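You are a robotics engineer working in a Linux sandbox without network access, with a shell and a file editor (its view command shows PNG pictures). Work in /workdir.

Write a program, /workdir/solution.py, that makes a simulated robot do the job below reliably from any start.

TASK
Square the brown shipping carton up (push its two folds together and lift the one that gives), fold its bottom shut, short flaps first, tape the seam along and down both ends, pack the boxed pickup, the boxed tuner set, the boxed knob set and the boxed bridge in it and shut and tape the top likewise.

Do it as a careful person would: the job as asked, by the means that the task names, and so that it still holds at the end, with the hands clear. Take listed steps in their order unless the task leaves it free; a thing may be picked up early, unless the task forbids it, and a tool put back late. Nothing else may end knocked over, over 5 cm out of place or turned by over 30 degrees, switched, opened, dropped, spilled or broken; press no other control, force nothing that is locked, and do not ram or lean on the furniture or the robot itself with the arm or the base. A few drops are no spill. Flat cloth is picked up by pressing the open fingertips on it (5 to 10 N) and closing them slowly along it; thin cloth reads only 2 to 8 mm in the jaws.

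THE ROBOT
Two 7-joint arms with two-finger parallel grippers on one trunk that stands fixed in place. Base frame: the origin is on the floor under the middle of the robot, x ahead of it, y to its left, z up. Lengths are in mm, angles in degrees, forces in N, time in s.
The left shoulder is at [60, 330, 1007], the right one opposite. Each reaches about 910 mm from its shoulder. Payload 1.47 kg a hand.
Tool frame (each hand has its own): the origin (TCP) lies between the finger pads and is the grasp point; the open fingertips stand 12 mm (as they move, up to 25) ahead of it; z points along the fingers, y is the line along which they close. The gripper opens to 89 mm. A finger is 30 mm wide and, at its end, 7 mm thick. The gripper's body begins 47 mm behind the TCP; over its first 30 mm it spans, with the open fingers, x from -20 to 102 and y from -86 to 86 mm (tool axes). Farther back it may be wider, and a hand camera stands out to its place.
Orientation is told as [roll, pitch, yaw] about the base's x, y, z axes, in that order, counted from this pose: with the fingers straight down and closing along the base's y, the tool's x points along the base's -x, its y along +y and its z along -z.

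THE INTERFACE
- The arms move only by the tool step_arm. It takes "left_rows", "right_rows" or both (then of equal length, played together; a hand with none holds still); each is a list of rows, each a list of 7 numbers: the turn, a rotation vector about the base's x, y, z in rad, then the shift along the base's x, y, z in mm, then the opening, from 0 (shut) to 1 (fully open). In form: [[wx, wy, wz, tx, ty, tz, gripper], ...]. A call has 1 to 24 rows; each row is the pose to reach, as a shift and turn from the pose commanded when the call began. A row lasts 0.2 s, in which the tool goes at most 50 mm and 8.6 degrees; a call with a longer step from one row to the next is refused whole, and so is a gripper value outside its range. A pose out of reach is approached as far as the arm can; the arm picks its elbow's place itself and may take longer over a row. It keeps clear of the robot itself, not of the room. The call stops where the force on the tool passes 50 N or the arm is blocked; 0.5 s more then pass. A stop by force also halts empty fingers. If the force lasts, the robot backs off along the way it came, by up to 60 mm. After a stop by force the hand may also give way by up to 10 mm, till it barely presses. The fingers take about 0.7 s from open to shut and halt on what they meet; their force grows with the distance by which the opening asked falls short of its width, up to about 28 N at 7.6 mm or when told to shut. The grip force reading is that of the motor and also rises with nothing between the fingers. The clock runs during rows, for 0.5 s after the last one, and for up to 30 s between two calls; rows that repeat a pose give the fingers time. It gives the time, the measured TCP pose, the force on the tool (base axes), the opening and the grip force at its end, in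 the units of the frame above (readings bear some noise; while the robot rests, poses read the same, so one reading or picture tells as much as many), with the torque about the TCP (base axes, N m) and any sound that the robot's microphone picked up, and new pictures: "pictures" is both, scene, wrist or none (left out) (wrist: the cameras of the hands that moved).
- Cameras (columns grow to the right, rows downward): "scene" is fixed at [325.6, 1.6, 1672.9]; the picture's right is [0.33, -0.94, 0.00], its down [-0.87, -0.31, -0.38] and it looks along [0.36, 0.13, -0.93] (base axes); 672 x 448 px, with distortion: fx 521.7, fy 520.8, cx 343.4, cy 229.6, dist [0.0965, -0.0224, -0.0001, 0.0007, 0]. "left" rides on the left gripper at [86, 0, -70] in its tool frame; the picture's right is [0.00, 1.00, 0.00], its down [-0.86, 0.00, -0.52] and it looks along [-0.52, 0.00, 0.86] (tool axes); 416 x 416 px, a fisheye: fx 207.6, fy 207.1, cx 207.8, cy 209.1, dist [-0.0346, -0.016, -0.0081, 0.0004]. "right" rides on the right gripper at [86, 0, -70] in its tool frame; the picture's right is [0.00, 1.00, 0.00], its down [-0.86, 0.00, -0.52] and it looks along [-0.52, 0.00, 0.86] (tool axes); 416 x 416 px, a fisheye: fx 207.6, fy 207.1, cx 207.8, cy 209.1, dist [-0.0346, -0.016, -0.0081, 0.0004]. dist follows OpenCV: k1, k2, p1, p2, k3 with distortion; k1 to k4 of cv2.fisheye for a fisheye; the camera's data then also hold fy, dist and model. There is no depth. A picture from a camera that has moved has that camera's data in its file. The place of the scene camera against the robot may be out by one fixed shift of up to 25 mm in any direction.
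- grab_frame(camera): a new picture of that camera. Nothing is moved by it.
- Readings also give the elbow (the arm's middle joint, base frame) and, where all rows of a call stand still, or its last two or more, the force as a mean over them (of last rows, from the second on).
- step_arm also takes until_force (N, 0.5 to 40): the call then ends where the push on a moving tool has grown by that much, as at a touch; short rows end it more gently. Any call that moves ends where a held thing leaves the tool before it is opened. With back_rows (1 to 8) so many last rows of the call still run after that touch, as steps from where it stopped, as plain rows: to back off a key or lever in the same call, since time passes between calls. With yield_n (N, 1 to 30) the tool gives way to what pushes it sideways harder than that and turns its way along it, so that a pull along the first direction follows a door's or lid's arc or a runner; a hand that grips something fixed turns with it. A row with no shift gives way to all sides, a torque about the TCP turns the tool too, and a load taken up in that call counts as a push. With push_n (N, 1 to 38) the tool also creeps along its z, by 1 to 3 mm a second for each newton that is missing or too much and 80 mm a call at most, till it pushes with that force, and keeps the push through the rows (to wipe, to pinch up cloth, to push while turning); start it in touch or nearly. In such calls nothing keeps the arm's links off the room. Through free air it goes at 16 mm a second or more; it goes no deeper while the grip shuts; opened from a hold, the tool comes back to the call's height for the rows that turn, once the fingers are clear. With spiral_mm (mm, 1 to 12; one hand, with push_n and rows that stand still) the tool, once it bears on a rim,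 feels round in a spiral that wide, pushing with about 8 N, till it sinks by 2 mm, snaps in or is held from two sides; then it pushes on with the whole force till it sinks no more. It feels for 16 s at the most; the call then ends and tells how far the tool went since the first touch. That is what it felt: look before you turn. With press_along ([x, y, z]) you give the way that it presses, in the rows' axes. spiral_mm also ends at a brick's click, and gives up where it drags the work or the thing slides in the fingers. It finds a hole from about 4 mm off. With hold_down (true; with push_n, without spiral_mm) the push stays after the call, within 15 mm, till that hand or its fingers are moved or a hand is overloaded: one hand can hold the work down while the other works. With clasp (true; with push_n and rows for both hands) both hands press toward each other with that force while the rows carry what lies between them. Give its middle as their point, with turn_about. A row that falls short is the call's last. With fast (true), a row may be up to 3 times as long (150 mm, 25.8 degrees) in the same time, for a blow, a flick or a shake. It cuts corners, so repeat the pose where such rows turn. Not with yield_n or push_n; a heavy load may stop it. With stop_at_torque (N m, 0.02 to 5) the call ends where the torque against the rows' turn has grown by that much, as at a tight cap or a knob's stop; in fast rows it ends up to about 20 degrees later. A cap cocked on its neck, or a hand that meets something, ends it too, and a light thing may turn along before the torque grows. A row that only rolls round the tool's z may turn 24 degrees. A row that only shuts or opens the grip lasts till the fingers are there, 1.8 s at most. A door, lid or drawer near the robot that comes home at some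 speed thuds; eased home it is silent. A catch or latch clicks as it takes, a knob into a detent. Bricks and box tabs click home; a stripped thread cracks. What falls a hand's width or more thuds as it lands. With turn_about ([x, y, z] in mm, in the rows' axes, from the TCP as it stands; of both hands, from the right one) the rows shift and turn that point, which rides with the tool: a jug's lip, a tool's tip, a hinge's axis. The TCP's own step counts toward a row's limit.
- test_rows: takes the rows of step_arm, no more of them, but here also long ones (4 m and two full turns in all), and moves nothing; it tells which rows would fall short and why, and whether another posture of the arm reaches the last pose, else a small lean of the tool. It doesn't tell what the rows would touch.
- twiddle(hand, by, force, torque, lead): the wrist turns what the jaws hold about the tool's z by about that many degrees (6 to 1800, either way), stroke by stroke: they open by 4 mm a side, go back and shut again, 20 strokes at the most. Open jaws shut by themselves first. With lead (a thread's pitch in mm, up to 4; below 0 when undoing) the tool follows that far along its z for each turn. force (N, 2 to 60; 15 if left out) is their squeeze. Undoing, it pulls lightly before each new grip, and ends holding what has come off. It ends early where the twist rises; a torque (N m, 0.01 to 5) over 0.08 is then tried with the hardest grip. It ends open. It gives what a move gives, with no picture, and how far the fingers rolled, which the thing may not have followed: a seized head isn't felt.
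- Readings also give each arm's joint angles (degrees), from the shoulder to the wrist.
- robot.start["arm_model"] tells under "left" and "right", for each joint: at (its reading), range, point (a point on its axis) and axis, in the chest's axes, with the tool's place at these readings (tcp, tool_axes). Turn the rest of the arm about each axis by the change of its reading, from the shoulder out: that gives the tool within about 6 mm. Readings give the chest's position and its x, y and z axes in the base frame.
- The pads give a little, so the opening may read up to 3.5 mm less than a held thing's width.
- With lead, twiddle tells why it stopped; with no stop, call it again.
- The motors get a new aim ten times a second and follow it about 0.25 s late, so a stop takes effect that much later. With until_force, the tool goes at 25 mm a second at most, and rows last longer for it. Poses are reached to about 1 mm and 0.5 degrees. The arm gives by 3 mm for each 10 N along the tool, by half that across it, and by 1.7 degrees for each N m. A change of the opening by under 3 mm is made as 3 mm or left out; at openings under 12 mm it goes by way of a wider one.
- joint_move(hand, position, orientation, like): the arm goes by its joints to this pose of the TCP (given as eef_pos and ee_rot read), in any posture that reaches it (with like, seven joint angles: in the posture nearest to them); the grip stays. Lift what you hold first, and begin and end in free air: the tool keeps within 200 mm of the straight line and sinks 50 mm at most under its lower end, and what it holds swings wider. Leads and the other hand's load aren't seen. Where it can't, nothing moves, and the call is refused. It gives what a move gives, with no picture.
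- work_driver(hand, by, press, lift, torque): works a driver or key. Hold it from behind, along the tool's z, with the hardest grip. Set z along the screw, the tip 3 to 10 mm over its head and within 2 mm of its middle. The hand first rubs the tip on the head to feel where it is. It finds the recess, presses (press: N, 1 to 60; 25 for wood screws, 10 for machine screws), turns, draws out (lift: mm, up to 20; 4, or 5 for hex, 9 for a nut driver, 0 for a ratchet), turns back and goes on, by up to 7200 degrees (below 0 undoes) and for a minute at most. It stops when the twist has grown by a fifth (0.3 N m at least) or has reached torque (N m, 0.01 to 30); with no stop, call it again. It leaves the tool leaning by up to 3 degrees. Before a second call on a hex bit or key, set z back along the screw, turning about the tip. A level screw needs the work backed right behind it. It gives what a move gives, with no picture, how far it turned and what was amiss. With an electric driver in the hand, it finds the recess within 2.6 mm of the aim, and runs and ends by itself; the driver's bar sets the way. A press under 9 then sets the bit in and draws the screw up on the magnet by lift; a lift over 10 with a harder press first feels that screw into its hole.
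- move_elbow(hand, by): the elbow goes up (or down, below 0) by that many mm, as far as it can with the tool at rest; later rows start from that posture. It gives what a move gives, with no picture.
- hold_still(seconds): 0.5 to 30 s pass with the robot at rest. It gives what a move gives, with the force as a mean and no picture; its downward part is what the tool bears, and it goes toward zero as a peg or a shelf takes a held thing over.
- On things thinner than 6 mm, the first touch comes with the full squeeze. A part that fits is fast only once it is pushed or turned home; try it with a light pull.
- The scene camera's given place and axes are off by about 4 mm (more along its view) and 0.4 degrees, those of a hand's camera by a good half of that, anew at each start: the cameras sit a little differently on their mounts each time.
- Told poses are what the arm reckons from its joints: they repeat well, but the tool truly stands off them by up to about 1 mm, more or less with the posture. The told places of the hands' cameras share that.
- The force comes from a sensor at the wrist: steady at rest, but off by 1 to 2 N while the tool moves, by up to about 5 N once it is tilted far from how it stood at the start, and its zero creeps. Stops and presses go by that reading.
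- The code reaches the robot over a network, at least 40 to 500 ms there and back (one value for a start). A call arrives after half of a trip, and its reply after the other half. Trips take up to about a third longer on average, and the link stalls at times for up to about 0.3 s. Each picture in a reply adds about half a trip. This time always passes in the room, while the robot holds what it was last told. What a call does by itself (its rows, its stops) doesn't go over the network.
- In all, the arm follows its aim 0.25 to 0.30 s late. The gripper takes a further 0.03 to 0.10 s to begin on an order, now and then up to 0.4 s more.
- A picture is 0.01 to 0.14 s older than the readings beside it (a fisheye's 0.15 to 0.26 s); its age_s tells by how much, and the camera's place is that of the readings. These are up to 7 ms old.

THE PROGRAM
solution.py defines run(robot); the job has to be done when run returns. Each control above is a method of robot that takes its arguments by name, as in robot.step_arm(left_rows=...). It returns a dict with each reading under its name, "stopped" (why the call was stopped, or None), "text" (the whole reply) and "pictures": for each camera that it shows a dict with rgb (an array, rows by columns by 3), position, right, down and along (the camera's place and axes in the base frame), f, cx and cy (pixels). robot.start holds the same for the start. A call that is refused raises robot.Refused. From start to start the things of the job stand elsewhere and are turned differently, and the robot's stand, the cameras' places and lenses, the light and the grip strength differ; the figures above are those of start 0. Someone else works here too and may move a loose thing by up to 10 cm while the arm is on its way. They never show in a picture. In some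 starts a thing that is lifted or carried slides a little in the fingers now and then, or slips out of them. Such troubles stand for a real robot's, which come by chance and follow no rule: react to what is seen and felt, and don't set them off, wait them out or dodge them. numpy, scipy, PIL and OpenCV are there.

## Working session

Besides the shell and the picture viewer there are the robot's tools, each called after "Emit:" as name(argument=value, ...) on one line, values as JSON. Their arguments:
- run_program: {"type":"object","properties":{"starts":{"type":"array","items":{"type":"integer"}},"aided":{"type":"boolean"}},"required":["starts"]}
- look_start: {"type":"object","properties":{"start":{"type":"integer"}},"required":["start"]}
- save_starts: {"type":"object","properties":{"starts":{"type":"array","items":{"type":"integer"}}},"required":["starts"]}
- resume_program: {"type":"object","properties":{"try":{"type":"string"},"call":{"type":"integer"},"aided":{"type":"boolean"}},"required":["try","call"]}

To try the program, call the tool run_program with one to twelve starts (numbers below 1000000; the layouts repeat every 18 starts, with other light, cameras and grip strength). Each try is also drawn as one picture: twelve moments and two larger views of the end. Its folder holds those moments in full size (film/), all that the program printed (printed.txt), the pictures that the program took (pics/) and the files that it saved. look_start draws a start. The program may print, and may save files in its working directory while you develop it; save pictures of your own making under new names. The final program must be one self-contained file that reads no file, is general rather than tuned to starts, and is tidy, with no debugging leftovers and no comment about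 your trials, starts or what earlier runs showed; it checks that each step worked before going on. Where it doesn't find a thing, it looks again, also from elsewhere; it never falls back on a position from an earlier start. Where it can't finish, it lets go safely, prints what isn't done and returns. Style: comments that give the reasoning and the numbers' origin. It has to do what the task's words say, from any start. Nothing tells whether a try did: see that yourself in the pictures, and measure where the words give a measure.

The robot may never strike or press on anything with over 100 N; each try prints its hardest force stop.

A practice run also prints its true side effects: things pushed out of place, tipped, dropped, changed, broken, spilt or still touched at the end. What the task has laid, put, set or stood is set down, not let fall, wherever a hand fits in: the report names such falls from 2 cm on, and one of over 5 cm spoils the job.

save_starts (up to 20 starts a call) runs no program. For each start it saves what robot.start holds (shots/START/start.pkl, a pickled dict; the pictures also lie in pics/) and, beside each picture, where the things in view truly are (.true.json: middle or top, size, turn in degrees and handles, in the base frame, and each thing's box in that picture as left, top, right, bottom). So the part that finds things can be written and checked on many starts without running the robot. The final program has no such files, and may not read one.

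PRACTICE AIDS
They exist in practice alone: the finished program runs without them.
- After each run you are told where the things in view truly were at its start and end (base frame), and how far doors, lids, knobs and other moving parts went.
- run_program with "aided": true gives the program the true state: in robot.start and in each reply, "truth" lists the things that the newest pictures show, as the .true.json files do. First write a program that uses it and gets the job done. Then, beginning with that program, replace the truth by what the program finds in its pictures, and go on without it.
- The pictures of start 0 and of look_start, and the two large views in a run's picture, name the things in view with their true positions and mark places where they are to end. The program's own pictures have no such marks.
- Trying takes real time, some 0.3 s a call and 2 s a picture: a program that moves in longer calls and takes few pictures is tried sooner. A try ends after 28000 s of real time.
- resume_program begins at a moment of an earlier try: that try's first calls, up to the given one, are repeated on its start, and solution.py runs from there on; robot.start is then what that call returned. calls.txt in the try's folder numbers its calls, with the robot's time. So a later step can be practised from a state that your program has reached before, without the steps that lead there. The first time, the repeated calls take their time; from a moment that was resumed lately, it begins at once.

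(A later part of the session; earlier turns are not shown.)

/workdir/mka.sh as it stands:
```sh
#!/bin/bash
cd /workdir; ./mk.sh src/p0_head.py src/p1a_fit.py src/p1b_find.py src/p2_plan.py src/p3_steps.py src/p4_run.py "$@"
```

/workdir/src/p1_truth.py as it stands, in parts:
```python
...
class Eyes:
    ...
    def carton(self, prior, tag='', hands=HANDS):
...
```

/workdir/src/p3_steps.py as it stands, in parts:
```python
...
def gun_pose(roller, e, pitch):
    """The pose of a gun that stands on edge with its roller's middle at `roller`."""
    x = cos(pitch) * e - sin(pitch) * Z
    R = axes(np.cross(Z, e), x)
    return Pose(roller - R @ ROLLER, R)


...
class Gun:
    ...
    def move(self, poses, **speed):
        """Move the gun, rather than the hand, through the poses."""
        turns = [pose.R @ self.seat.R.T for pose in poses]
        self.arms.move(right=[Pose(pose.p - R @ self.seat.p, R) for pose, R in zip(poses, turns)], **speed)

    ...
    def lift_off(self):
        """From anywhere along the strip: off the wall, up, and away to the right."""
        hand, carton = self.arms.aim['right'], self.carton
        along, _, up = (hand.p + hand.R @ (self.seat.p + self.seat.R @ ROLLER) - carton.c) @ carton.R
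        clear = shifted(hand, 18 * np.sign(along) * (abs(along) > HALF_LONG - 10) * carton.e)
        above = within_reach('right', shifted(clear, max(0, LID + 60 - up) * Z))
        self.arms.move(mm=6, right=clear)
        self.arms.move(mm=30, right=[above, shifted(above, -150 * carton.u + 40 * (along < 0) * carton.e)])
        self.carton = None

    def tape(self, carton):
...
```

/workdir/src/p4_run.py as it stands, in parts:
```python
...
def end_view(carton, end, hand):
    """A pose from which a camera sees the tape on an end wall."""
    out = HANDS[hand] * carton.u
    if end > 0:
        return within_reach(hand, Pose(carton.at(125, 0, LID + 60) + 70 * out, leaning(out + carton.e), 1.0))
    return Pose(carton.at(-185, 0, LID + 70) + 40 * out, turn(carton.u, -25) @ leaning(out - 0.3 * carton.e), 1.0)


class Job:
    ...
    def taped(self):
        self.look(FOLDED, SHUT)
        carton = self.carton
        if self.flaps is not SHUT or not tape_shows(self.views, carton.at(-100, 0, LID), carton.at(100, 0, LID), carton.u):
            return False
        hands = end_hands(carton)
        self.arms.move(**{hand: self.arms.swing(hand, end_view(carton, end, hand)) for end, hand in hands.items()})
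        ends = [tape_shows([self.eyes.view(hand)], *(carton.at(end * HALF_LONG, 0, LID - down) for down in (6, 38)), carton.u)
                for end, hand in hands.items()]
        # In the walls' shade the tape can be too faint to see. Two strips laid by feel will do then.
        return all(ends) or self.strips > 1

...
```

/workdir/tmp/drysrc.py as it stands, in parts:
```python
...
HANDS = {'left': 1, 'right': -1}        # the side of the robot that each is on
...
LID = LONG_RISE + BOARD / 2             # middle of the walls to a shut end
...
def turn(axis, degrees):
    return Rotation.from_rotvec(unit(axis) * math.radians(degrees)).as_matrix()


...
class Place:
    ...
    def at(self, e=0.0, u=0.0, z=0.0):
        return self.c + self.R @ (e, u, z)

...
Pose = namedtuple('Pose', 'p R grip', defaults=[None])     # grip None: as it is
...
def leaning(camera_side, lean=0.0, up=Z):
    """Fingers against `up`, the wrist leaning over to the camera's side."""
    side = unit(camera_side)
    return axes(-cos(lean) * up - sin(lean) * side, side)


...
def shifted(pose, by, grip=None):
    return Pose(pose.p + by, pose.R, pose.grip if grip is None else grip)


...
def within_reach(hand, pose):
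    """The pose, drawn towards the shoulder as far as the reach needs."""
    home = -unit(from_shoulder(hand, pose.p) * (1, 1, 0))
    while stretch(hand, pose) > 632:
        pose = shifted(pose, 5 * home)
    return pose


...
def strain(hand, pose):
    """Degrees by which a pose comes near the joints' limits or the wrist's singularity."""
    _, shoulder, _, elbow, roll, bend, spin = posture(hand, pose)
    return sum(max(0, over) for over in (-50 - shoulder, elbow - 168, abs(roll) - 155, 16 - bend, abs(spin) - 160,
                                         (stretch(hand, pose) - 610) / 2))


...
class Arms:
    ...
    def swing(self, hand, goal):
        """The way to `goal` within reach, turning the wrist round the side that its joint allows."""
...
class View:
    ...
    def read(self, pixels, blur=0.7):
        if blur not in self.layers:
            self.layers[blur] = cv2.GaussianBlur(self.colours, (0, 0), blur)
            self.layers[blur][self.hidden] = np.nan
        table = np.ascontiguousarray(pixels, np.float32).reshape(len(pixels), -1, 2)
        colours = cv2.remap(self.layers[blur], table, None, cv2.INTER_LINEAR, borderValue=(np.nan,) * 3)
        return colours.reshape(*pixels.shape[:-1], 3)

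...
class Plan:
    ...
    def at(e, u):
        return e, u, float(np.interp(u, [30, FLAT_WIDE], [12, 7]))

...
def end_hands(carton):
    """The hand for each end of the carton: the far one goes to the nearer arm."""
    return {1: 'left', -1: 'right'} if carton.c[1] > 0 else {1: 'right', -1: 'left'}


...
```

```bash
cd /workdir && cat > sub.py <<'EOF'
def sub(path, pairs):
    s=open(path).read()
    for a,b in pairs:
        assert s.count(a)==1,(path,a,s.count(a))
        s=s.replace(a,b)
    open(path,'w').write(s)
EOF
python3 - <<'EOF'
from sub import sub
sub('src/p3_steps.py',[
("""        above = within_reach('right', shifted(clear, max(0, LID + 60 - up) * Z))
        self.arms.move(mm=6, right=clear)
        self.arms.move(mm=30, right=[above, shifted(above, -150 * carton.u + 40 * (along < 0) * carton.e)])
""","""        self.arms.move(mm=6, right=clear)
        self.arms.move(mm=30, right=within_reach('right', shifted(clear, max(0, LID + 55 - up) * Z)))
        self.move([gun_pose(carton.at(20, -190, LID + 70), carton.e, 45)], mm=30)
"""),])
sub('src/p4_run.py',[
("Pose(carton.at(-185, 0, LID + 70) + 40 * out, turn(carton.u, -25) @ leaning(out - 0.3 * carton.e), 1.0)",
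 "Pose(carton.at(-195, 0, LID + 65), turn(carton.u, -25) @ leaning(out + 0.3 * carton.e), 1.0)"),])
EOF
cat > dry2.sh <<'EOF'
#!/bin/bash
cd /workdir; (./py dry.py 0 2 3 4 6 1 5 8 12 > tmp/d1.txt 2>&1 &  ./py dry.py 7 9 10 11 13 16 14 15 17 > tmp/d2.txt 2>&1; wait); cat tmp/d1.txt tmp/d2.txt | cut -c1-170
EOF
time ./dry2.sh
```

```text
#### start 0
    flat (615, 45) turned 0 -> (545, 35) turned 0
    pull tuner set left [-15.  26.   0.]
    pull bridge right [-56. -21.   0.]
    site (550, 60) turned -6 time 488 calls 247
#### start 2
    flat (486, -192) turned 8 -> (446, -162) turned 3
    site (530, -80) turned 0 time 477 calls 237
#### start 3
    shift (410, 110) turned 0 (500, 70) turned -6
    site (410, 110) turned 0 time 473 calls 236
    ! taped:1868 r 5 j7 0 7 [53, 3, 16, 126, -34, 49, 170]
    ! let_go:1668 r 5 j7 0 1 [53, 3, 16, 126, -34, 49, 170]
#### start 4
    flat (559, 98) turned 8 -> (479, 58) turned 3
    site (500, 40) turned -6 time 484 calls 239
#### start 6
    flat (532, -124) turned -4 -> (432, -104) turned 1
    site (480, -20) turned -12 time 484 calls 240
    ! tape:1486 r 4 j4 0 2 [17, -32, 38, 177, 153, 72, -25]
    ! tape:1490 r 5 j4 0 3 [16, -46, 40, 176, 149, 66, -7]
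    ! fold_short_flaps:1278 l 5 j4 0 6 [31, -60, 22, 176, -15, 25, 48]
    ! tape:1480 r 5 j4 0 1 [19, -38, 35, 176, 149, 68, -16]
    ! tape:1482 r 5 j4 0 1 [19, -38, 35, 176, 150, 68, -17]
    ! tape:1484 r 5 j4 0 1 [19, -36, 37, 176, 152, 70, -22]
    ! lift_off:1418 r 5 j4 0 9 [9, -53, 10, 176, 111, 71, 13]
#### start 1
    flat (502, -64) turned -24 -> (482, -34) turned -19
    site (500, 40) turned -6 time 480 calls 236
#### start 5
    pull tuner set left [-75. 130.   0.]
    pull knob set right [-15.  26.   0.]
    site (550, -50) turned -6 time 482 calls 242
#### start 8
    flat (565, -5) turned 0 -> (545, 5) turned -10
    pull knob set left [-30.  52.   0.]
    site (500, 40) turned -6 time 472 calls 238
    ! square:1772 r gun 6
    ! square_up:1172 r gun 6
#### start 12
    flat (512, -73) turned -1 -> (512, -93) turned -11
    site (490, -20) turned -12 time 455 calls 233
    ! tape:1486 r 5 j4 0 1 [3, -55, 57, 176, 155, 75, 1]
    ! tape:1490 r 5 j4 0 3 [1, -54, 55, 176, 153, 75, 3]
    ! tape:1480 r 6 j4 0 1 [9, -40, 43, 175, 149, 72, -12]
    ! tape:1482 r 5 j4 0 1 [9, -39, 45, 176, 151, 73, -15]
    ! tape:1484 r 5 j4 0 1 [8, -36, 47, 176, 153, 75, -19]
#### start 7
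    flat (548, -151) turned -29 -> (538, -151) turned -19
    pull tuner set left [-10.  59.   0.]
    site (500, 40) turned -6 time 486 calls 243
#### start 9
    site (490, 40) turned -6 time 451 calls 223
    ! grasp_box:1531 l stretch 637
#### start 10
    flat (497, -77) turned 9 -> (497, -77) turned 4
    site (490, 60) turned -6 time 469 calls 236
    ! taped:1868 r 4 j7 0 7 [47, 1, 22, 129, -34, 48, 171]
    ! let_go:1668 r 5 j7 0 1 [47, 0, 22, 129, -33, 49, 170]
#### start 11
    flat (562, -106) turned 7 -> (472, -76) turned 2
    pull knob set right [-23.  19.   0.]
    site (500, -20) turned -12 time 472 calls 243
#### start 13
    site (450, 70) turned -6 time 463 calls 227
    ! taped:1868 r 0 j7 0 6 [61, 1, 13, 129, -33, 51, 175]
    ! let_go:1668 r 0 j7 0 1 [61, 0, 14, 129, -32, 52, 175]
    ! let_go:1669 r 4 j7 0 3 [62, -4, 14, 125, -29, 58, 171]
#### start 16
    flat (629, -177) turned -4 -> (579, -167) turned 1
    pull tuner set left [-21. 118.   0.]
    site (550, -50) turned -6 time 485 calls 242
    ! square:1769 l stretch 636
#### start 14
    flat (495, 108) turned -23 -> (495, 108) turned -3
    site (450, 100) turned -6 time 493 calls 241
    ! taped:1868 r 0 j7 0 5 [71, 6, 5, 123, -33, 53, 175]
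    ! grasp_box:1531 l stretch 637
    ! let_go:1668 r 0 j7 0 1 [71, 4, 6, 122, -31, 55, 175]
    ! let_go:1669 r 3 j7 0 3 [72, 2, 6, 119, -29, 60, 172]
15 incomplete
#### start 17
    flat (573, -7) turned -18 -> (543, -7) turned 2
    pull tuner set left [-5. 30.  0.]
    pull knob set left [-21. 118.   0.]
    site (550, 30) turned -6 time 491 calls 249
    ! square:1772 r gun 6
    ! square_up:1172 r gun 6
real	0m59.949s
user	1m40.441s
sys	0m0.123s
```

```bash
cd /workdir && python3 - <<'EOF'
from sub import sub
sub('src/p4_run.py',[
("leaning(out + 0.3 * carton.e), 1.0)","leaning(out + 0.1 * carton.e), 1.0)"),
("""        hands = end_hands(carton)
        self.arms.move(**{hand: self.arms.swing(hand, end_view(carton, end, hand)) for end, hand in hands.items()})
""","""        hands = min((dict(zip((1, -1), order)) for order in itertools.permutations(HANDS)),
                    key=lambda hands: sum(strain(hand, end_view(carton, end, hand)) for end, hand in hands.items()))
        self.arms.move(**{hand: self.arms.swing(hand, end_view(carton, end, hand)) for end, hand in hands.items()})
"""),])
EOF
./dry2.sh | grep -E "####|taped|let_go|look|Error|Trace"
```

```text
#### start 0
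#### start 2
#### start 3
#### start 4
#### start 6
#### start 1
#### start 5
#### start 8
#### start 12
#### start 7
#### start 9
#### start 10
#### start 11
#### start 13
#### start 16
#### start 14
#### start 17
```

```bash
cd /workdir && ./mka.sh src/p9_dev.py
```

```text
built
```

Emit:
run_program(starts=[0,4,9,11,15,1], aided=true)

```text
start 0: the program ran to its end; ended at 350 s after 150 calls; force stops 0; side effects: none; picture: runs/041_start0/film.png
truly, at the start (base frame, mm): boxed pickup middle [758.0, 323.0, 758.0], turned 79.0 degrees; brown shipping carton inside top [570.0, 120.0, 818.0], turned -90.0 degrees; boxed tuner set middle [822.0, 186.0, 757.0], turned -99.0 degrees; boxed knob set middle [638.0, 279.0, 755.0], turned 81.0 degrees; boxed bridge middle [824.0, -74.0, 754.0], turned 12.0 degrees; brown shipping carton left bottom flap middle [530.0, 150.0, 748.0], turned to 0.0 degrees (shut 90.0, open 0.0); brown shipping carton left wall middle [615.0, 150.0, 748.0], turned to 2.0 degrees (shut 90.0, open 0.0); brown shipping carton front bottom flap middle [526.0, 120.0, 742.0], turned to 0.0 degrees (shut 90.0, open 0.0); brown shipping carton back bottom flap middle [526.0, -30.0, 751.0], turned to 0.0 degrees (shut 90.0, open 0.0); brown shipping carton left top flap middle [700.0, 150.0, 748.0], turned to 0.0 degrees (shut 90.0, open 0.0); brown shipping carton back wall middle [615.0, -30.0, 751.0], turned to 178.0 degrees (shut 90.0, open 0.0); wound copper coil middle [705.0, 500.0, 746.0], turned -90.0 degrees; brown shipping carton front top flap middle [704.0, 120.0, 742.0], turned to 0.0 degrees (shut 90.0, open 0.0); red tape gun middle [614.0, -232.0, 769.0], turned 0.0 degrees; flat ceramic magnet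 middle [755.0, 500.0, 743.0], turned -90.0 degrees
truly, at the end (base frame, mm): brown shipping carton middle [566.0, 138.0, 866.0], turned 177.0 degrees; boxed pickup middle [758.0, 323.0, 758.0], turned 79.0 degrees; brown shipping carton inside top [561.0, 62.0, 911.0], turned 177.0 degrees; boxed tuner set middle [822.0, 186.0, 757.0], turned -99.0 degrees; boxed knob set middle [638.0, 279.0, 755.0], turned 81.0 degrees; boxed bridge middle [824.0, -74.0, 754.0], turned 12.0 degrees; brown shipping carton back bottom flap middle [550.0, -14.0, 955.0], turned to 0.0 degrees (shut 90.0, open 0.0); brown shipping carton front bottom flap middle [566.0, 139.0, 955.0], turned to -0.7 degrees (shut 90.0, open 0.0); brown shipping carton right bottom flap middle [452.0, 68.0, 951.0], turned to 1.3 degrees (shut 90.0, open 0.0); brown shipping carton left bottom flap middle [628.0, 60.0, 925.0], turned to 72.7 degrees (shut 90.0, open 0.0); brown shipping carton back wall middle [550.0, -14.0, 866.0], turned to 92.9 degrees (shut 90.0, open 0.0); brown shipping carton right wall middle [451.0, 68.0, 866.0], turned to 87.1 degrees (shut 90.0, open 0.0); brown shipping carton left wall middle [664.0, 56.0, 866.0], turned to 87.1 degrees (shut 90.0, open 0.0); brown shipping carton back top flap middle [550.0, -14.0, 778.0], turned to 0.6 degrees (shut 90.0, open 0.0); brown shipping carton front top flap middle [566.0, 138.0, 778.0], turned to 0.6 degrees (shut 90.0, open 0.0); brown shipping carton right top flap middle [451.0, 68.0, 782.0], turned to 0.4 degrees (shut 90.0, open 0.0)
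truly, parts that move: brown shipping carton left bottom flap turns from 90 (shut) to 0 (open) degrees: 0 at the start, 0 to 122.8 on the way, 72.7 at the end; brown shipping carton left wall turns from 90 (shut) to 0 (open) degrees: 2 at the start, 2 to 135 on the way, 87.1 at the end; brown shipping carton front bottom flap turns from 90 (shut) to 0 (open) degrees: 0 at the start, -0.7 to 0 on the way, -0.7 at the end; brown shipping carton back bottom flap turns from 90 (shut) to 0 (open) degrees: 0 at the start, 0 to 0 on the way, 0 at the end; brown shipping carton left top flap turns from 90 (shut) to 0 (open) degrees: 0 at the start, 0 to 0 on the way, -0 at the end; brown shipping carton back wall turns from 90 (shut) to 0 (open) degrees: 178 at the start, 45 to 178 on the way, 92.9 at the end; brown shipping carton front top flap turns from 90 (shut) to 0 (open) degrees: 0 at the start, 0 to 0.6 on the way, 0.6 at the end; brown shipping carton back top flap turns from 90 (shut) to 0 (open) degrees: 0 at the start, 0 to 0.6 on the way, 0.6 at the end
[111] Trying to fold the short bottom flaps: the right hand fell short of its pose.
[158] Trying to fold the short bottom flaps: the right hand fell short of its pose.
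[209] Trying to fold the short bottom flaps: the right hand fell short of its pose.
[254] Trying to fold the short bottom flaps: the right hand fell short of its pose.
[305] Trying to fold the short bottom flaps: the right hand fell short of its pose.
[348] Stopped: five tries to fold the short bottom flaps failed. Not done: fold the short bottom flaps; fold the long bottom flaps; tape the bottom; turn the carton over; pack the pickup; pack the tuner set; pack the knob set; pack the bridge; fold the short top flaps; fold the long top flaps; tape the top; put the gun back.

start 4: the program ran to its end; ended at 187 s after 115 calls; force stops 1, the hardest at 51 N; side effects: none; picture: runs/041_start4/film.png
truly, at the start (base frame, mm): brown shipping carton middle [569.0, 23.0, 742.0], turned 98.0 degrees; boxed pickup middle [758.0, 165.0, 758.0], turned -164.0 degrees; brown shipping carton inside top [613.0, 30.0, 818.0], turned 98.0 degrees; boxed tuner set middle [781.0, -78.0, 757.0], turned -122.0 degrees; boxed knob set middle [564.0, -168.0, 755.0], turned 90.0 degrees; boxed bridge middle [670.0, -233.0, 754.0], turned -12.0 degrees; brown shipping carton back top flap middle [460.0, 159.0, 751.0], turned to 0.0 degrees (shut 90.0, open 0.0); red tape gun middle [585.0, -388.0, 769.0], turned -4.0 degrees; brown shipping carton back wall middle [548.0, 172.0, 751.0], turned to 178.0 degrees (shut 90.0, open 0.0); brown shipping carton left top flap middle [489.0, -19.0, 748.0], turned to 0.0 degrees (shut 90.0, open 0.0); brown shipping carton front top flap middle [481.0, 11.0, 742.0], turned to 0.0 degrees (shut 90.0, open 0.0); brown shipping carton back bottom flap middle [636.0, 184.0, 751.0], turned to 0.0 degrees (shut 90.0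, open 0.0); brown shipping carton left wall middle [573.0, -6.0, 748.0], turned to 2.0 degrees (shut 90.0, open 0.0); brown shipping carton left bottom flap middle [657.0, 6.0, 748.0], turned to 0.0 degrees (shut 90.0, open 0.0); wound copper coil middle [655.0, 350.0, 746.0], turned -90.0 degrees; brown shipping carton front bottom flap middle [657.0, 36.0, 742.0], turned to 0.0 degrees (shut 90.0, open 0.0)
truly, at the end (base frame, mm): brown shipping carton middle [489.0, -58.0, 843.0], turned 90.0 degrees; boxed pickup middle [758.0, 165.0, 758.0], turned -164.0 degrees; boxed tuner set middle [781.0, -78.0, 757.0], turned -122.0 degrees; boxed knob set middle [564.0, -168.0, 755.0], turned 90.0 degrees; boxed bridge middle [670.0, -233.0, 754.0], turned -12.0 degrees; brown shipping carton back top flap middle [400.0, 95.0, 845.0], turned to 0.0 degrees (shut 90.0, open 0.0); brown shipping carton back wall middle [489.0, 96.0, 845.0], turned to 107.0 degrees (shut 90.0, open 0.0); brown shipping carton left top flap middle [404.0, -12.0, 946.0], turned to 0.3 degrees (shut 90.0, open 0.0); brown shipping carton left wall middle [489.0, -12.0, 946.0], turned to 73.0 degrees (shut 90.0, open 0.0); brown shipping carton front top flap middle [400.0, -58.0, 843.0], turned to 0.0 degrees (shut 90.0, open 0.0); brown shipping carton back bottom flap middle [578.0, 96.0, 845.0], turned to 0.0 degrees (shut 90.0, open 0.0); brown shipping carton left bottom flap middle [574.0, -12.0, 946.0], turned to 0.0 degrees (shut 90.0, open 0.0); red tape gun middle [585.0, -388.0, 769.0], turned -4.0 degrees; brown shipping carton front bottom flap middle [578.0, -58.0, 843.0], turned to 0.1 degrees (shut 90.0, open 0.0); wound copper coil middle [655.0, 350.0, 746.0], turned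 -90.0 degrees; flat ceramic magnet middle [705.0, 350.0, 743.0], turned -90.0 degrees
truly, parts that move: brown shipping carton back top flap turns from 90 (shut) to 0 (open) degrees: 0 at the start, 0 to 0 on the way, 0 at the end; brown shipping carton back wall turns from 90 (shut) to 0 (open) degrees: 178 at the start, 45 to 178 on the way, 107 at the end; brown shipping carton left top flap turns from 90 (shut) to 0 (open) degrees: 0 at the start, 0 to 0.3 on the way, 0.3 at the end; brown shipping carton front top flap turns from 90 (shut) to 0 (open) degrees: 0 at the start, 0 to 0 on the way, 0 at the end; brown shipping carton back bottom flap turns from 90 (shut) to 0 (open) degrees: 0 at the start, 0 to 0 on the way, 0 at the end; brown shipping carton left wall turns from 90 (shut) to 0 (open) degrees: 2 at the start, 2 to 135 on the way, 73 at the end; brown shipping carton left bottom flap turns from 90 (shut) to 0 (open) degrees: 0 at the start, 0 to 0 on the way, 0 at the end; brown shipping carton front bottom flap turns from 90 (shut) to 0 (open) degrees: 0 at the start, 0 to 0.1 on the way, 0.1 at the end
[64] Trying to square the carton up: stopped in row 8 (right hand): the force on the tool passed its limit at 51 N (the readings are from after the stop); the commanded pose is now the measured one.
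[114] Trying to square the carton up: the carton is not to be seen as it should stand.
[126] Trying to square the carton up: not to be seen: carton.
[142] Trying to square the carton up: not to be seen: carton.
[157] Trying to square the carton up: not to be seen: carton.
[173] Trying to square the carton up: not to be seen: carton.
[187] Stopped: five tries to square the carton up failed. Not done: square the carton up; fold the short bottom flaps; fold the long bottom flaps; tape the bottom; turn the carton over; pack the pickup; pack the tuner set; pack the knob set; pack the bridge; fold the short top flaps; fold the long top flaps; tape the top; put the gun back.

start 9: the program crashed; ended at 220 s after 113 calls; force stops 0; side effects: none; picture: runs/041_start9/film.png
truly, at the start (base frame, mm): boxed pickup middle [624.0, 225.0, 758.0], turned -115.0 degrees; brown shipping carton inside top [450.0, 33.0, 818.0], turned -104.0 degrees; boxed tuner set middle [712.0, 43.0, 757.0], turned -86.0 degrees; boxed knob set middle [693.0, -93.0, 755.0], turned 67.0 degrees; boxed bridge middle [708.0, -205.0, 754.0], turned -69.0 degrees; brown shipping carton back wall middle [458.0, -123.0, 751.0], turned to 178.0 degrees (shut 90.0, open 0.0); brown shipping carton back bottom flap middle [371.0, -102.0, 751.0], turned to 0.0 degrees (shut 90.0, open 0.0); brown shipping carton back top flap middle [544.0, -144.0, 751.0], turned to 0.0 degrees (shut 90.0, open 0.0); brown shipping carton left bottom flap middle [417.0, 72.0, 748.0], turned to 0.0 degrees (shut 90.0, open 0.0); red tape gun middle [505.0, -347.0, 769.0], turned 0.0 degrees; brown shipping carton front bottom flap middle [407.0, 44.0, 742.0], turned to 0.0 degrees (shut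 90.0, open 0.0); brown shipping carton left wall middle [500.0, 52.0, 748.0], turned to 2.0 degrees (shut 90.0, open 0.0); brown shipping carton front top flap middle [579.0, 2.0, 742.0], turned to 0.0 degrees (shut 90.0, open 0.0); brown shipping carton left top flap middle [583.0, 32.0, 748.0], turned to 0.0 degrees (shut 90.0, open 0.0); wound copper coil middle [605.0, 400.0, 746.0], turned -90.0 degrees; flat ceramic magnet middle [655.0, 400.0, 743.0], turned -90.0 degrees
truly, at the end (base frame, mm): brown shipping carton middle [492.0, 129.0, 866.0], turned 179.0 degrees; boxed pickup middle [624.0, 225.0, 758.0], turned -115.0 degrees; brown shipping carton inside top [491.0, 52.0, 911.0], turned 179.0 degrees; boxed tuner set middle [712.0, 43.0, 757.0], turned -86.0 degrees; boxed knob set middle [693.0, -93.0, 755.0], turned 67.0 degrees; boxed bridge middle [708.0, -205.0, 754.0], turned -69.0 degrees; brown shipping carton front bottom flap middle [491.0, 90.0, 917.0], turned to 90.3 degrees (shut 90.0, open 0.0); brown shipping carton back bottom flap middle [484.0, 13.0, 917.0], turned to 90.3 degrees (shut 90.0, open 0.0); brown shipping carton left bottom flap middle [556.0, 52.0, 913.0], turned to 90.0 degrees (shut 90.0, open 0.0); brown shipping carton right bottom flap middle [419.0, 52.0, 913.0], turned to 90.0 degrees (shut 90.0, open 0.0); brown shipping carton back wall middle [483.0, -25.0, 866.0], turned to 92.4 degrees (shut 90.0, open 0.0); brown shipping carton left wall middle [595.0, 50.0, 866.0], turned to 87.6 degrees (shut 90.0, open 0.0); brown shipping carton right wall middle [381.0, 54.0, 866.0], turned to 87.6 degrees (shut 90.0, open 0.0); brown shipping carton back top flap middle [483.0, -24.0, 778.0], turned to 0.9 degrees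 (shut 90.0, open 0.0); brown shipping carton front top flap middle [492.0, 127.0, 778.0], turned to 2.1 degrees (shut 90.0, open 0.0); red tape gun middle [504.0, -345.0, 769.0], turned 0.0 degrees
truly, parts that move: brown shipping carton back wall turns from 90 (shut) to 0 (open) degrees: 178 at the start, 45 to 178 on the way, 92.4 at the end; brown shipping carton back bottom flap turns from 90 (shut) to 0 (open) degrees: 0 at the start, -1.1 to 90.3 on the way, 90.3 at the end; brown shipping carton back top flap turns from 90 (shut) to 0 (open) degrees: 0 at the start, -0.2 to 2.8 on the way, 0.9 at the end; brown shipping carton left bottom flap turns from 90 (shut) to 0 (open) degrees: 0 at the start, 0 to 123.6 on the way, 90 at the end; brown shipping carton front bottom flap turns from 90 (shut) to 0 (open) degrees: 0 at the start, -3 to 90.3 on the way, 90.3 at the end; brown shipping carton left wall turns from 90 (shut) to 0 (open) degrees: 2 at the start, 2 to 135 on the way, 87.6 at the end; brown shipping carton front top flap turns from 90 (shut) to 0 (open) degrees: 0 at the start, 0 to 6.7 on the way, 2.1 at the end; brown shipping carton left top flap turns from 90 (shut) to 0 (open) degrees: 0 at the start, 0 to 0 on the way, 0 at the end
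[168] Trying to tape the bottom: the right hand does not feel the surface where it was seen.
Traceback (most recent call last):
  File "solution.py", line 1962, in run
    job.achieve(*to_do[0])
    ~~~~~~~~~~~^^^^^^^^^^^
  File "solution.py", line 2054, in _ach
    _achieve(self, what, how, check)
    ~~~~~~~~^^^^^^^^^^^^^^^^^^^^^^^^
  File "solution.py", line 1651, in achieve
    if attempt(check):
       ~~~~~~~^^^^^^^
  File "solution.py", line 1642, in attempt
    return action()
  File "solution.py", line 1865, in taped
    if self.flaps is not SHUT or not tape_shows(self.views, carton.at(-100, 0, LID), carton.at(100, 0, LID), carton.u):
                                     ~~~~~~~~~~^^^^^^^^^^^^^^^^^^^^^^^^^^^^^^^^^^^^^^^^^^^^^^^^^^^^^^^^^^^^^^^^^^^^^^^
  File "solution.py", line 2018, in g
    t0 = _time.process_time(); r = f(*a, **k)
                                   ~^^^^^^^^^
  File "solution.py", line 715, in tape_shows
    edges = np.array([[line(start + (off + s * TAPE_HALF) * across, end + (off + s * TAPE_HALF) * across, 16)
ValueError: setting an array element with a sequence. The requested array has an inhomogeneous shape after 2 dimensions. The detected shape was (21, 2) + inhomogeneous part.

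start 11: the program crashed; ended at 236 s after 132 calls; force stops 0; side effects: none; picture: runs/041_start11/film.png
truly, at the start (base frame, mm): boxed pickup middle [640.0, 157.0, 758.0], turned 39.0 degrees; brown shipping carton inside top [508.0, -37.0, 818.0], turned -83.0 degrees; boxed tuner set middle [772.0, 50.0, 757.0], turned 0.0 degrees; boxed knob set middle [758.0, -42.0, 755.0], turned 152.0 degrees; boxed bridge middle [770.0, -293.0, 754.0], turned 107.0 degrees; brown shipping carton back bottom flap middle [484.0, -191.0, 751.0], turned to 0.0 degrees (shut 90.0, open 0.0); brown shipping carton back wall middle [572.0, -180.0, 751.0], turned to 178.0 degrees (shut 90.0, open 0.0); brown shipping carton left bottom flap middle [464.0, -12.0, 748.0], turned to 0.0 degrees (shut 90.0, open 0.0); red tape gun middle [556.0, -345.0, 769.0], turned -8.0 degrees; brown shipping carton front bottom flap middle [464.0, -43.0, 742.0], turned to 0.0 degrees (shut 90.0, open 0.0); brown shipping carton left wall middle [548.0, -1.0, 748.0], turned to 2.0 degrees (shut 90.0, open 0.0); brown shipping carton left top flap middle [632.0, 10.0, 748.0], turned to 0.0 degrees (shut 90.0, open 0.0); brown shipping carton back top flap middle [660.0, -168.0, 751.0], turned to 0.0 degrees (shut 90.0, open 0.0); wound copper coil middle [655.0, 350.0, 746.0], turned -90.0 degrees; brown shipping carton front top flap middle [640.0, -20.0, 742.0], turned to 0.0 degrees (shut 90.0, open 0.0); flat ceramic magnet middle [705.0, 350.0, 743.0], turned -90.0 degrees
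truly, at the end (base frame, mm): brown shipping carton middle [512.0, 68.0, 866.0], turned 171.0 degrees; boxed pickup middle [640.0, 157.0, 758.0], turned 39.0 degrees; brown shipping carton inside top [500.0, -8.0, 911.0], turned 171.0 degrees; boxed tuner set middle [772.0, 50.0, 757.0], turned 0.0 degrees; boxed knob set middle [758.0, -42.0, 755.0], turned 152.0 degrees; boxed bridge middle [770.0, -293.0, 754.0], turned 107.0 degrees; brown shipping carton front bottom flap middle [506.0, 30.0, 917.0], turned to 90.3 degrees (shut 90.0, open 0.0); brown shipping carton back bottom flap middle [488.0, -45.0, 917.0], turned to 90.2 degrees (shut 90.0, open 0.0); brown shipping carton left bottom flap middle [565.0, -17.0, 913.0], turned to 90.0 degrees (shut 90.0, open 0.0); brown shipping carton right bottom flap middle [429.0, 2.0, 913.0], turned to 90.0 degrees (shut 90.0, open 0.0); brown shipping carton back wall middle [482.0, -83.0, 866.0], turned to 92.3 degrees (shut 90.0, open 0.0); brown shipping carton left wall middle [603.0, -24.0, 866.0], turned to 87.7 degrees (shut 90.0, open 0.0); brown shipping carton right wall middle [392.0, 9.0, 866.0], turned to 87.7 degrees (shut 90.0, open 0.0); brown shipping carton front top flap middle [512.0, 67.0, 778.0], turned to 2.1 degrees (shut 90.0, open 0.0); brown shipping carton back top flap middle [482.0, -82.0, 778.0], turned to 0.7 degrees (shut 90.0, open 0.0); red tape gun middle [556.0, -345.0, 769.0], turned -8.0 degrees
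truly, parts that move: brown shipping carton back bottom flap turns from 90 (shut) to 0 (open) degrees: 0 at the start, 0 to 90.2 on the way, 90.2 at the end; brown shipping carton back wall turns from 90 (shut) to 0 (open) degrees: 178 at the start, 45 to 178 on the way, 92.3 at the end; brown shipping carton left bottom flap turns from 90 (shut) to 0 (open) degrees: 0 at the start, 0 to 122.2 on the way, 90 at the end; brown shipping carton front bottom flap turns from 90 (shut) to 0 (open) degrees: 0 at the start, -1.1 to 90.3 on the way, 90.3 at the end; brown shipping carton left wall turns from 90 (shut) to 0 (open) degrees: 2 at the start, 2 to 135 on the way, 87.7 at the end; brown shipping carton left top flap turns from 90 (shut) to 0 (open) degrees: 0 at the start, 0 to 0 on the way, 0 at the end; brown shipping carton back top flap turns from 90 (shut) to 0 (open) degrees: 0 at the start, -0.1 to 2.8 on the way, 0.7 at the end; brown shipping carton front top flap turns from 90 (shut) to 0 (open) degrees: 0 at the start, 0 to 6.6 on the way, 2.1 at the end
[184] Trying to tape the bottom: the right hand does not feel the surface where it was seen.
Traceback (most recent call last):
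  File "solution.py", line 1962, in run
    job.achieve(*to_do[0])
    ~~~~~~~~~~~^^^^^^^^^^^
  File "solution.py", line 2054, in _ach
    _achieve(self, what, how, check)
    ~~~~~~~~^^^^^^^^^^^^^^^^^^^^^^^^
  File "solution.py", line 1651, in achieve
    if attempt(check):
       ~~~~~~~^^^^^^^
  File "solution.py", line 1642, in attempt
    return action()
  File "solution.py", line 1865, in taped
    if self.flaps is not SHUT or not tape_shows(self.views, carton.at(-100, 0, LID), carton.at(100, 0, LID), carton.u):
                                     ~~~~~~~~~~^^^^^^^^^^^^^^^^^^^^^^^^^^^^^^^^^^^^^^^^^^^^^^^^^^^^^^^^^^^^^^^^^^^^^^^
  File "solution.py", line 2018, in g
    t0 = _time.process_time(); r = f(*a, **k)
                                   ~^^^^^^^^^
  File "solution.py", line 715, in tape_shows
    edges = np.array([[line(start + (off + s * TAPE_HALF) * across, end + (off + s * TAPE_HALF) * across, 16)
ValueError: setting an array element with a sequence. The requested array has an inhomogeneous shape after 2 dimensions. The detected shape was (21, 2) + inhomogeneous part.

start 15: the program crashed; ended at 243 s after 137 calls; force stops 0; side effects: none; picture: runs/041_start15/film.png
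truly, at the start (base frame, mm): boxed pickup middle [587.0, 227.0, 758.0], turned -99.0 degrees; brown shipping carton inside top [528.0, 37.0, 818.0], turned -96.0 degrees; boxed tuner set middle [713.0, 159.0, 757.0], turned 161.0 degrees; boxed knob set middle [758.0, -66.0, 755.0], turned 126.0 degrees; boxed bridge middle [754.0, -226.0, 754.0], turned 87.0 degrees; brown shipping carton left bottom flap middle [491.0, 71.0, 748.0], turned to 0.0 degrees (shut 90.0, open 0.0); brown shipping carton back bottom flap middle [468.0, -107.0, 751.0], turned to 0.0 degrees (shut 90.0, open 0.0); brown shipping carton right bottom flap middle [468.0, -138.0, 744.0], turned to -0.0 degrees (shut 90.0, open 0.0); brown shipping carton front bottom flap middle [484.0, 42.0, 742.0], turned to 0.0 degrees (shut 90.0, open 0.0); brown shipping carton left wall middle [576.0, 62.0, 748.0], turned to 2.0 degrees (shut 90.0, open 0.0); brown shipping carton right wall middle [552.0, -147.0, 744.0], turned to 2.0 degrees (shut 90.0, open 0.0); brown shipping carton back wall middle [556.0, -117.0, 751.0], turned to 178.0 degrees (shut 90.0, open 0.0); red tape gun middle [550.0, -334.0, 769.0], turned -5.0 degrees; brown shipping carton right top flap middle [637.0, -157.0, 744.0], turned to -0.0 degrees (shut 90.0, open 0.0); brown shipping carton left top flap middle [660.0, 52.0, 748.0], turned to 0.0 degrees (shut 90.0, open 0.0); brown shipping carton back top flap middle [644.0, -127.0, 751.0], turned to 0.0 degrees (shut 90.0, open 0.0)
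truly, at the end (base frame, mm): brown shipping carton middle [517.0, 113.0, 866.0], turned 179.0 degrees; boxed pickup middle [587.0, 227.0, 758.0], turned -99.0 degrees; brown shipping carton inside top [516.0, 36.0, 911.0], turned 179.0 degrees; boxed tuner set middle [713.0, 159.0, 757.0], turned 161.0 degrees; boxed knob set middle [758.0, -66.0, 755.0], turned 126.0 degrees; boxed bridge middle [754.0, -226.0, 754.0], turned 87.0 degrees; brown shipping carton front bottom flap middle [517.0, 75.0, 917.0], turned to 90.3 degrees (shut 90.0, open 0.0); brown shipping carton back bottom flap middle [512.0, -2.0, 917.0], turned to 90.2 degrees (shut 90.0, open 0.0); brown shipping carton right bottom flap middle [446.0, 36.0, 913.0], turned to 90.0 degrees (shut 90.0, open 0.0); brown shipping carton left bottom flap middle [583.0, 36.0, 913.0], turned to 90.0 degrees (shut 90.0, open 0.0); brown shipping carton back wall middle [512.0, -41.0, 866.0], turned to 91.5 degrees (shut 90.0, open 0.0); brown shipping carton right wall middle [408.0, 37.0, 866.0], turned to 88.5 degrees (shut 90.0, open 0.0); brown shipping carton left wall middle [621.0, 35.0, 866.0], turned to 88.5 degrees (shut 90.0, open 0.0); brown shipping carton front top flap middle [517.0, 113.0, 778.0], turned to 0.6 degrees (shut 90.0, open 0.0); brown shipping carton back top flap middle [512.0, -40.0, 778.0], turned to 0.9 degrees (shut 90.0, open 0.0); brown shipping carton right top flap middle [408.0, 37.0, 782.0], turned to 0.3 degrees (shut 90.0, open 0.0)
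truly, parts that move: brown shipping carton left bottom flap turns from 90 (shut) to 0 (open) degrees: 0 at the start, 0 to 124.4 on the way, 90 at the end; brown shipping carton back bottom flap turns from 90 (shut) to 0 (open) degrees: 0 at the start, -0.2 to 90.3 on the way, 90.2 at the end; brown shipping carton right bottom flap turns from 90 (shut) to 0 (open) degrees: -0 at the start, -0 to 123.7 on the way, 90 at the end; brown shipping carton front bottom flap turns from 90 (shut) to 0 (open) degrees: 0 at the start, 0 to 90.3 on the way, 90.3 at the end; brown shipping carton left wall turns from 90 (shut) to 0 (open) degrees: 2 at the start, 2 to 135 on the way, 88.5 at the end; brown shipping carton right wall turns from 90 (shut) to 0 (open) degrees: 2 at the start, 2 to 135 on the way, 88.5 at the end; brown shipping carton back wall turns from 90 (shut) to 0 (open) degrees: 178 at the start, 45 to 178 on the way, 91.5 at the end; brown shipping carton right top flap turns from 90 (shut) to 0 (open) degrees: -0 at the start, -0 to 0.4 on the way, 0.3 at the end
[189] Trying to tape the bottom: the right hand does not feel the surface where it was seen.
Traceback (most recent call last):
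  File "solution.py", line 1962, in run
    job.achieve(*to_do[0])
    ~~~~~~~~~~~^^^^^^^^^^^
  File "solution.py", line 2054, in _ach
    _achieve(self, what, how, check)
    ~~~~~~~~^^^^^^^^^^^^^^^^^^^^^^^^
  File "solution.py", line 1651, in achieve
    if attempt(check):
       ~~~~~~~^^^^^^^
  File "solution.py", line 1642, in attempt
    return action()
  File "solution.py", line 1865, in taped
    if self.flaps is not SHUT or not tape_shows(self.views, carton.at(-100, 0, LID), carton.at(100, 0, LID), carton.u):
                                     ~~~~~~~~~~^^^^^^^^^^^^^^^^^^^^^^^^^^^^^^^^^^^^^^^^^^^^^^^^^^^^^^^^^^^^^^^^^^^^^^^
  File "solution.py", line 2018, in g
    t0 = _time.process_time(); r = f(*a, **k)
                                   ~^^^^^^^^^
  File "solution.py", line 715, in tape_shows
    edges = np.array([[line(start + (off + s * TAPE_HALF) * across, end + (off + s * TAPE_HALF) * across, 16)
ValueError: setting an array element with a sequence. The requested array has an inhomogeneous shape after 2 dimensions. The detected shape was (21, 2) + inhomogeneous part.

start 1: the program crashed; ended at 251 s after 131 calls; force stops 0; side effects: none; picture: runs/041_start1/film.png
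truly, at the start (base frame, mm): boxed pickup middle [736.0, 195.0, 758.0], turned -135.0 degrees; brown shipping carton inside top [492.0, 23.0, 818.0], turned -114.0 degrees; boxed tuner set middle [604.0, 268.0, 757.0], turned -77.0 degrees; boxed knob set middle [732.0, 52.0, 755.0], turned 118.0 degrees; boxed bridge middle [710.0, -127.0, 754.0], turned -95.0 degrees; brown shipping carton back wall middle [471.0, -132.0, 751.0], turned to 178.0 degrees (shut 90.0, open 0.0); brown shipping carton back bottom flap middle [390.0, -95.0, 751.0], turned to 0.0 degrees (shut 90.0, open 0.0); brown shipping carton back top flap middle [552.0, -168.0, 751.0], turned to 0.0 degrees (shut 90.0, open 0.0); brown shipping carton left bottom flap middle [468.0, 67.0, 748.0], turned to 0.0 degrees (shut 90.0, open 0.0); brown shipping carton front bottom flap middle [452.0, 42.0, 742.0], turned to 0.0 degrees (shut 90.0, open 0.0); red tape gun middle [578.0, -278.0, 769.0], turned 1.0 degrees; brown shipping carton left wall middle [545.0, 32.0, 748.0], turned to 2.0 degrees (shut 90.0, open 0.0); brown shipping carton front top flap middle [614.0, -32.0, 742.0], turned to 0.0 degrees (shut 90.0, open 0.0); brown shipping carton left top flap middle [622.0, -3.0, 748.0], turned to 0.0 degrees (shut 90.0, open 0.0)
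truly, at the end (base frame, mm): brown shipping carton middle [506.0, 122.0, 866.0], turned 175.0 degrees; boxed pickup middle [736.0, 195.0, 758.0], turned -135.0 degrees; brown shipping carton inside top [499.0, 45.0, 911.0], turned 175.0 degrees; boxed tuner set middle [604.0, 268.0, 757.0], turned -77.0 degrees; boxed knob set middle [732.0, 52.0, 755.0], turned 118.0 degrees; boxed bridge middle [710.0, -127.0, 754.0], turned -95.0 degrees; brown shipping carton back bottom flap middle [491.0, 7.0, 917.0], turned to 90.2 degrees (shut 90.0, open 0.0); brown shipping carton front bottom flap middle [502.0, 84.0, 917.0], turned to 90.3 degrees (shut 90.0, open 0.0); brown shipping carton right bottom flap middle [428.0, 50.0, 913.0], turned to 90.0 degrees (shut 90.0, open 0.0); brown shipping carton left bottom flap middle [565.0, 41.0, 913.0], turned to 90.0 degrees (shut 90.0, open 0.0); brown shipping carton back wall middle [488.0, -31.0, 866.0], turned to 91.9 degrees (shut 90.0, open 0.0); brown shipping carton right wall middle [390.0, 54.0, 866.0], turned to 88.1 degrees (shut 90.0, open 0.0); brown shipping carton left wall middle [603.0, 36.0, 866.0], turned to 88.1 degrees (shut 90.0, open 0.0); brown shipping carton back top flap middle [488.0, -31.0, 778.0], turned to 0.1 degrees (shut 90.0, open 0.0); brown shipping carton front top flap middle [505.0, 121.0, 778.0], turned to 1.6 degrees (shut 90.0, open 0.0); brown shipping carton right top flap middle [391.0, 54.0, 782.0], turned to 1.1 degrees (shut 90.0, open 0.0)
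truly, parts that move: brown shipping carton back wall turns from 90 (shut) to 0 (open) degrees: 178 at the start, 45 to 178 on the way, 91.9 at the end; brown shipping carton back bottom flap turns from 90 (shut) to 0 (open) degrees: 0 at the start, -0.4 to 90.3 on the way, 90.2 at the end; brown shipping carton back top flap turns from 90 (shut) to 0 (open) degrees: 0 at the start, -1 to 1.2 on the way, 0.1 at the end; brown shipping carton left bottom flap turns from 90 (shut) to 0 (open) degrees: 0 at the start, 0 to 121.2 on the way, 90 at the end; brown shipping carton front bottom flap turns from 90 (shut) to 0 (open) degrees: 0 at the start, -0.5 to 90.3 on the way, 90.3 at the end; brown shipping carton left wall turns from 90 (shut) to 0 (open) degrees: 2 at the start, 2 to 135 on the way, 88.1 at the end; brown shipping carton front top flap turns from 90 (shut) to 0 (open) degrees: 0 at the start, 0 to 2.7 on the way, 1.6 at the end; brown shipping carton left top flap turns from 90 (shut) to 0 (open) degrees: 0 at the start, 0 to 0 on the way, 0 at the end
[197] Trying to tape the bottom: the right hand does not feel the surface where it was seen.
Traceback (most recent call last):
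  File "solution.py", line 1962, in run
    job.achieve(*to_do[0])
    ~~~~~~~~~~~^^^^^^^^^^^
  File "solution.py", line 2054, in _ach
    _achieve(self, what, how, check)
    ~~~~~~~~^^^^^^^^^^^^^^^^^^^^^^^^
  File "solution.py", line 1651, in achieve
    if attempt(check):
       ~~~~~~~^^^^^^^
  File "solution.py", line 1642, in attempt
    return action()
  File "solution.py", line 1865, in taped
    if self.flaps is not SHUT or not tape_shows(self.views, carton.at(-100, 0, LID), carton.at(100, 0, LID), carton.u):
                                     ~~~~~~~~~~^^^^^^^^^^^^^^^^^^^^^^^^^^^^^^^^^^^^^^^^^^^^^^^^^^^^^^^^^^^^^^^^^^^^^^^
  File "solution.py", line 2018, in g
    t0 = _time.process_time(); r = f(*a, **k)
                                   ~^^^^^^^^^
  File "solution.py", line 715, in tape_shows
    edges = np.array([[line(start + (off + s * TAPE_HALF) * across, end + (off + s * TAPE_HALF) * across, 16)
ValueError: setting an array element with a sequence. The requested array has an inhomogeneous shape after 2 dimensions. The detected shape was (21, 2) + inhomogeneous part.
```

```bash
cd /workdir; cat runs/041_start11/dev.txt | cut -c1-190; cat > mv.sh <<'EOF'
#!/bin/bash
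# mv.sh run t0 t1 [q]
awk -v a=$2 -v b=$3 '$1>=a && $1<=b' /workdir/runs/$1/moves.txt | if [ -z "$4" ]; then sed -E 's/ q [-0-9 ]+/ /g'; else cat; fi | cut -c1-${5:-190}
EOF
chmod +x mv.sh; ./mv.sh 041_start11 183 212
```

```text
14 wake.survey.spot box pickup (638, 158) turned 40 [0.72, 0.48, 0.45] err -0.6 +1.8 +1.3 t0.8
14 wake.survey.spot box tuner set (771, 53) turned -2 [0.75, 0.59, 0.54] err -0.8 +3.2 -1.9 t0.7
14 wake.survey.spot box bridge (769, -296) turned 106 [0.63, 0.39, 0.38] err -2.9 +1.9 -1.1 t0.6
14 wake.survey.spot box knob set (756, -46) turned 151 [0.74, 0.5, 0.43] err +0.1 +4.6 -0.7 t0.5
14 wake.survey.spot gun  (510, -359) turned -7 [0.75] err -1.5 -3.3 +0.6 t0.5
14 wake.survey.spot flat  (561, -108) turned 8 [0.54, 0.39, 0.28] err -1.8 -2.1 +0.2 t0.6
== square the carton up 13.6
23 _ach.square.approach.spot flat  (560, -103) turned 8 [0.46, 0.46, 0.32] err -1.5 +3.4 +0.4 t0.5
35 _ach.square.survey.spot box pickup (639, 160) turned 39 [0.72, 0.72, 0.44] err +0.9 +2.6 -0.2 t0.6
35 _ach.square.survey.spot box tuner set (772, 55) turned 0 [0.76, 0.76, 0.59] err -0.4 +5.3 +0.4 t0.6
35 _ach.square.survey.spot box bridge (769, -296) turned 106 [0.62, 0.6, 0.35] err -2.6 +1.5 -0.7 t0.5
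35 _ach.square.survey.spot box knob set (756, -46) turned 149 [0.73, 0.71, 0.48] err +0.1 +4.2 -2.6 t0.5
35 _ach.square.survey.spot gun  (510, -359) turned -7 [0.74, 0.73] err -1.5 -2.9 +1.1 t0.4
35 _ach.square.survey.spot flat  (481, -86) turned 3 [0.54, 0.38, 0.34] err -0.3 -2.7 -0.2 t0.6
42 _ach.square.approach.spot flat  (480, -80) turned 3 [0.45, 0.45, 0.4] err -0.6 +3.3 -0.1 t0.5
81 _ach.stands.look.see carton  ((499, -20) turned -11, [0, 0]) [0.36] err -1.5 -0.9 -0.2 z866 tilt90 leftW=89 t1.0
== fold the short bottom flaps 81.3
84 _ach.fold_short.look.see carton  ((499, -20) turned -11, [0, 0]) [0.36, 0.32] err -1.5 -0.9 -0.4 z866 tilt90 leftW=89 t1.7
84 _ach.fold_short.bends flap_angle far 0   t0.0
84 _ach.fold_short.bends flap_angle near 0   t0.0
118 _ach.creased.look.see carton  ((496, -18) turned -11, [60, 0]) [0.33, 0.32, 0.25] err -5.3 -0.8 +0.5 z866 tilt90 leftB=65 leftW=87 rightB=64 t2.1
118 _ach.creased.bends flap_angle far 64   t0.0
118 _ach.creased.bends flap_angle near 66   t0.0
== fold the long bottom flaps 117.5
118 _ach.fold_long.bends flap_angle left -2   t0.0
118 _ach.fold_long.bends flap_angle right -2   t0.0
139 _ach.creased.look.see carton  ((499, -16) turned -11, [88, 48]) [0.37, 0.31, 0.31] err -3.0 -2.2 -0.1 z866 tilt90 backB=51 backT=2 frontB=44 frontT=2 leftB=88 leftW=88 rightB=89 t2.3
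139 _ach.creased.bends flap_angle left 44   t0.0
139 _ach.creased.bends flap_angle right 50   t0.0
== tape the bottom 139.4
143 _ach.tape.look.see carton  ((499, -16) turned -11, [88, 48]) [0.36, 0.27] err -2.7 -2.4 +0.1 z866 tilt90 backB=51 backT=2 frontB=44 frontT=2 leftB=88 leftW=88 rightB=89 t1.4
149 _ach.tape.see carton  ((495, -11) turned -11, [90, 90]) [0.36] err -7.6 +1.1 +0.1 z866 tilt90 backB=87 backT=2 frontB=88 frontT=2 leftB=90 leftW=88 rightB=90 t0.6
154 _ach.tape.fetch_gun.approach.spot gun  (513, -358) turned -7 [0.78, 0.78] err +1.1 -2.1 +0.6 t0.4
156 _ach.tape.fetch_gun.approach.spot gun  (511, -358) turned -7 [0.78, 0.78] err -0.4 -1.8 +0.6 t0.4
171   seat [1.2 0.3 3.1] [0.76] true [ 1.  -0.   2.4] 0.6 y-16.8 roller err [ 0.2  0.3 -1. ]
173   seat [ 1.5 -0.7  1.7] [0.73] true [1.2 0.  1.9] 0.8 y-18.0 roller err [ 0.3 -0.7 -1.9]
184   seat [ 1.3 -1.   3.3] [0.77] true [0.7 0.  2.4] 0.7 y-18.5 roller err [ 0.6 -1.  -2.4]
!!! Trying to tape the bottom: the right hand does not feel the surface where it was seen.
213   seat [1.8 1.  1.5] [0.77] true [2.  0.  2.4] 0.5 y-17.1 roller err [-0.2  1.  -1.9]
230 _ach.survey.spot box pickup (638, 160) turned 39 [0.79, 0.79, 0.53] err -0.2 +3.7 -0.2 t0.5
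230 _ach.survey.spot box tuner set (771, 54) turned 1 [0.76, 0.76, 0.57] err -1.1 +4.5 +0.7 t0.6
230 _ach.survey.spot box bridge (768, -296) turned 108 [0.72, 0.72, 0.41] err -2.6 +3.1 +0.6 t0.5
230 _ach.survey.spot box knob set (757, -45) turned 150 [0.72, 0.71, 0.57] err -0.5 +3.3 -1.7 t0.6
230 _ach.survey.spot gun  (510, -359) turned -7 [0.75, 0.75] err -1.6 -3.0 +0.8 t0.5
236 _ach.taped.look.see carton  ((495, -7) turned -9, [90, 90]) [0.34, 0.32] err -4.7 -0.5 +0.2 z866 tilt90 backB=90 frontB=90 frontT=2 leftB=90 leftW=88 rightB=90 t1.5
184.5 tape:1463 |r 476 -8 1110 F -0.2 -1.0 4.1 w22/23 rip, rip 
185.6 feel:1440 |r 476 -8 1110 F 0.8 -0.3 2.1 w22/23 
188.6 tape:1471 |l 571 119 995 F 0.2 0.5 -0.5 w53/0 
193.2 tape:1472 |r 292 25 1076 F 0.1 -0.6 1.5 w22/23 rip, rip, rip, rip 
195.0 tape:1473 |l 548 -2 958 F 0.1 0.3 -1.0 w53/0 
196.5 tape:1475 |l 548 -2 945 F -1.8 1.1 5.9 w54/1 
197.3 tape:1476 |l 548 -2 944 F -2.5 1.2 10.4 w54/2 
199.6 tape:1480 |r 258 32 1066 F -0.4 -0.3 -4.7 w22/23 
200.4 feel:1440 |r 261 31 1065 F -1.7 0.1 -2.9 w22/23 
201.2 feel:1440 |r 262 32 1065 F -3.2 0.2 -1.0 w22/23 
202.5 tape:1482 |r 259 32 1061 F -2.1 0.6 1.4 w22/23 
203.5 tape:1484 |r 258 33 1053 F -1.2 0.2 5.5 w22/23 
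204.4 feel:1440 |r 261 32 1053 F -1.1 -0.1 5.3 w23/23 
205.2 feel:1440 |r 264 32 1053 F -1.2 0.1 5.4 w23/23 
206.0 feel:1440 |r 268 30 1053 F -0.9 0.0 5.3 w23/23 
206.9 lift_off:1416 |r 268 30 1053 F -0.8 -0.1 5.0 w23/23 
207.9 lift_off:1417 |r 268 30 1107 F -0.4 0.0 -4.3 w22/23 
210.5 lift_off:1418 |r 373 -184 1143 F 0.0 -0.2 -4.7 w22/23 snap 
```

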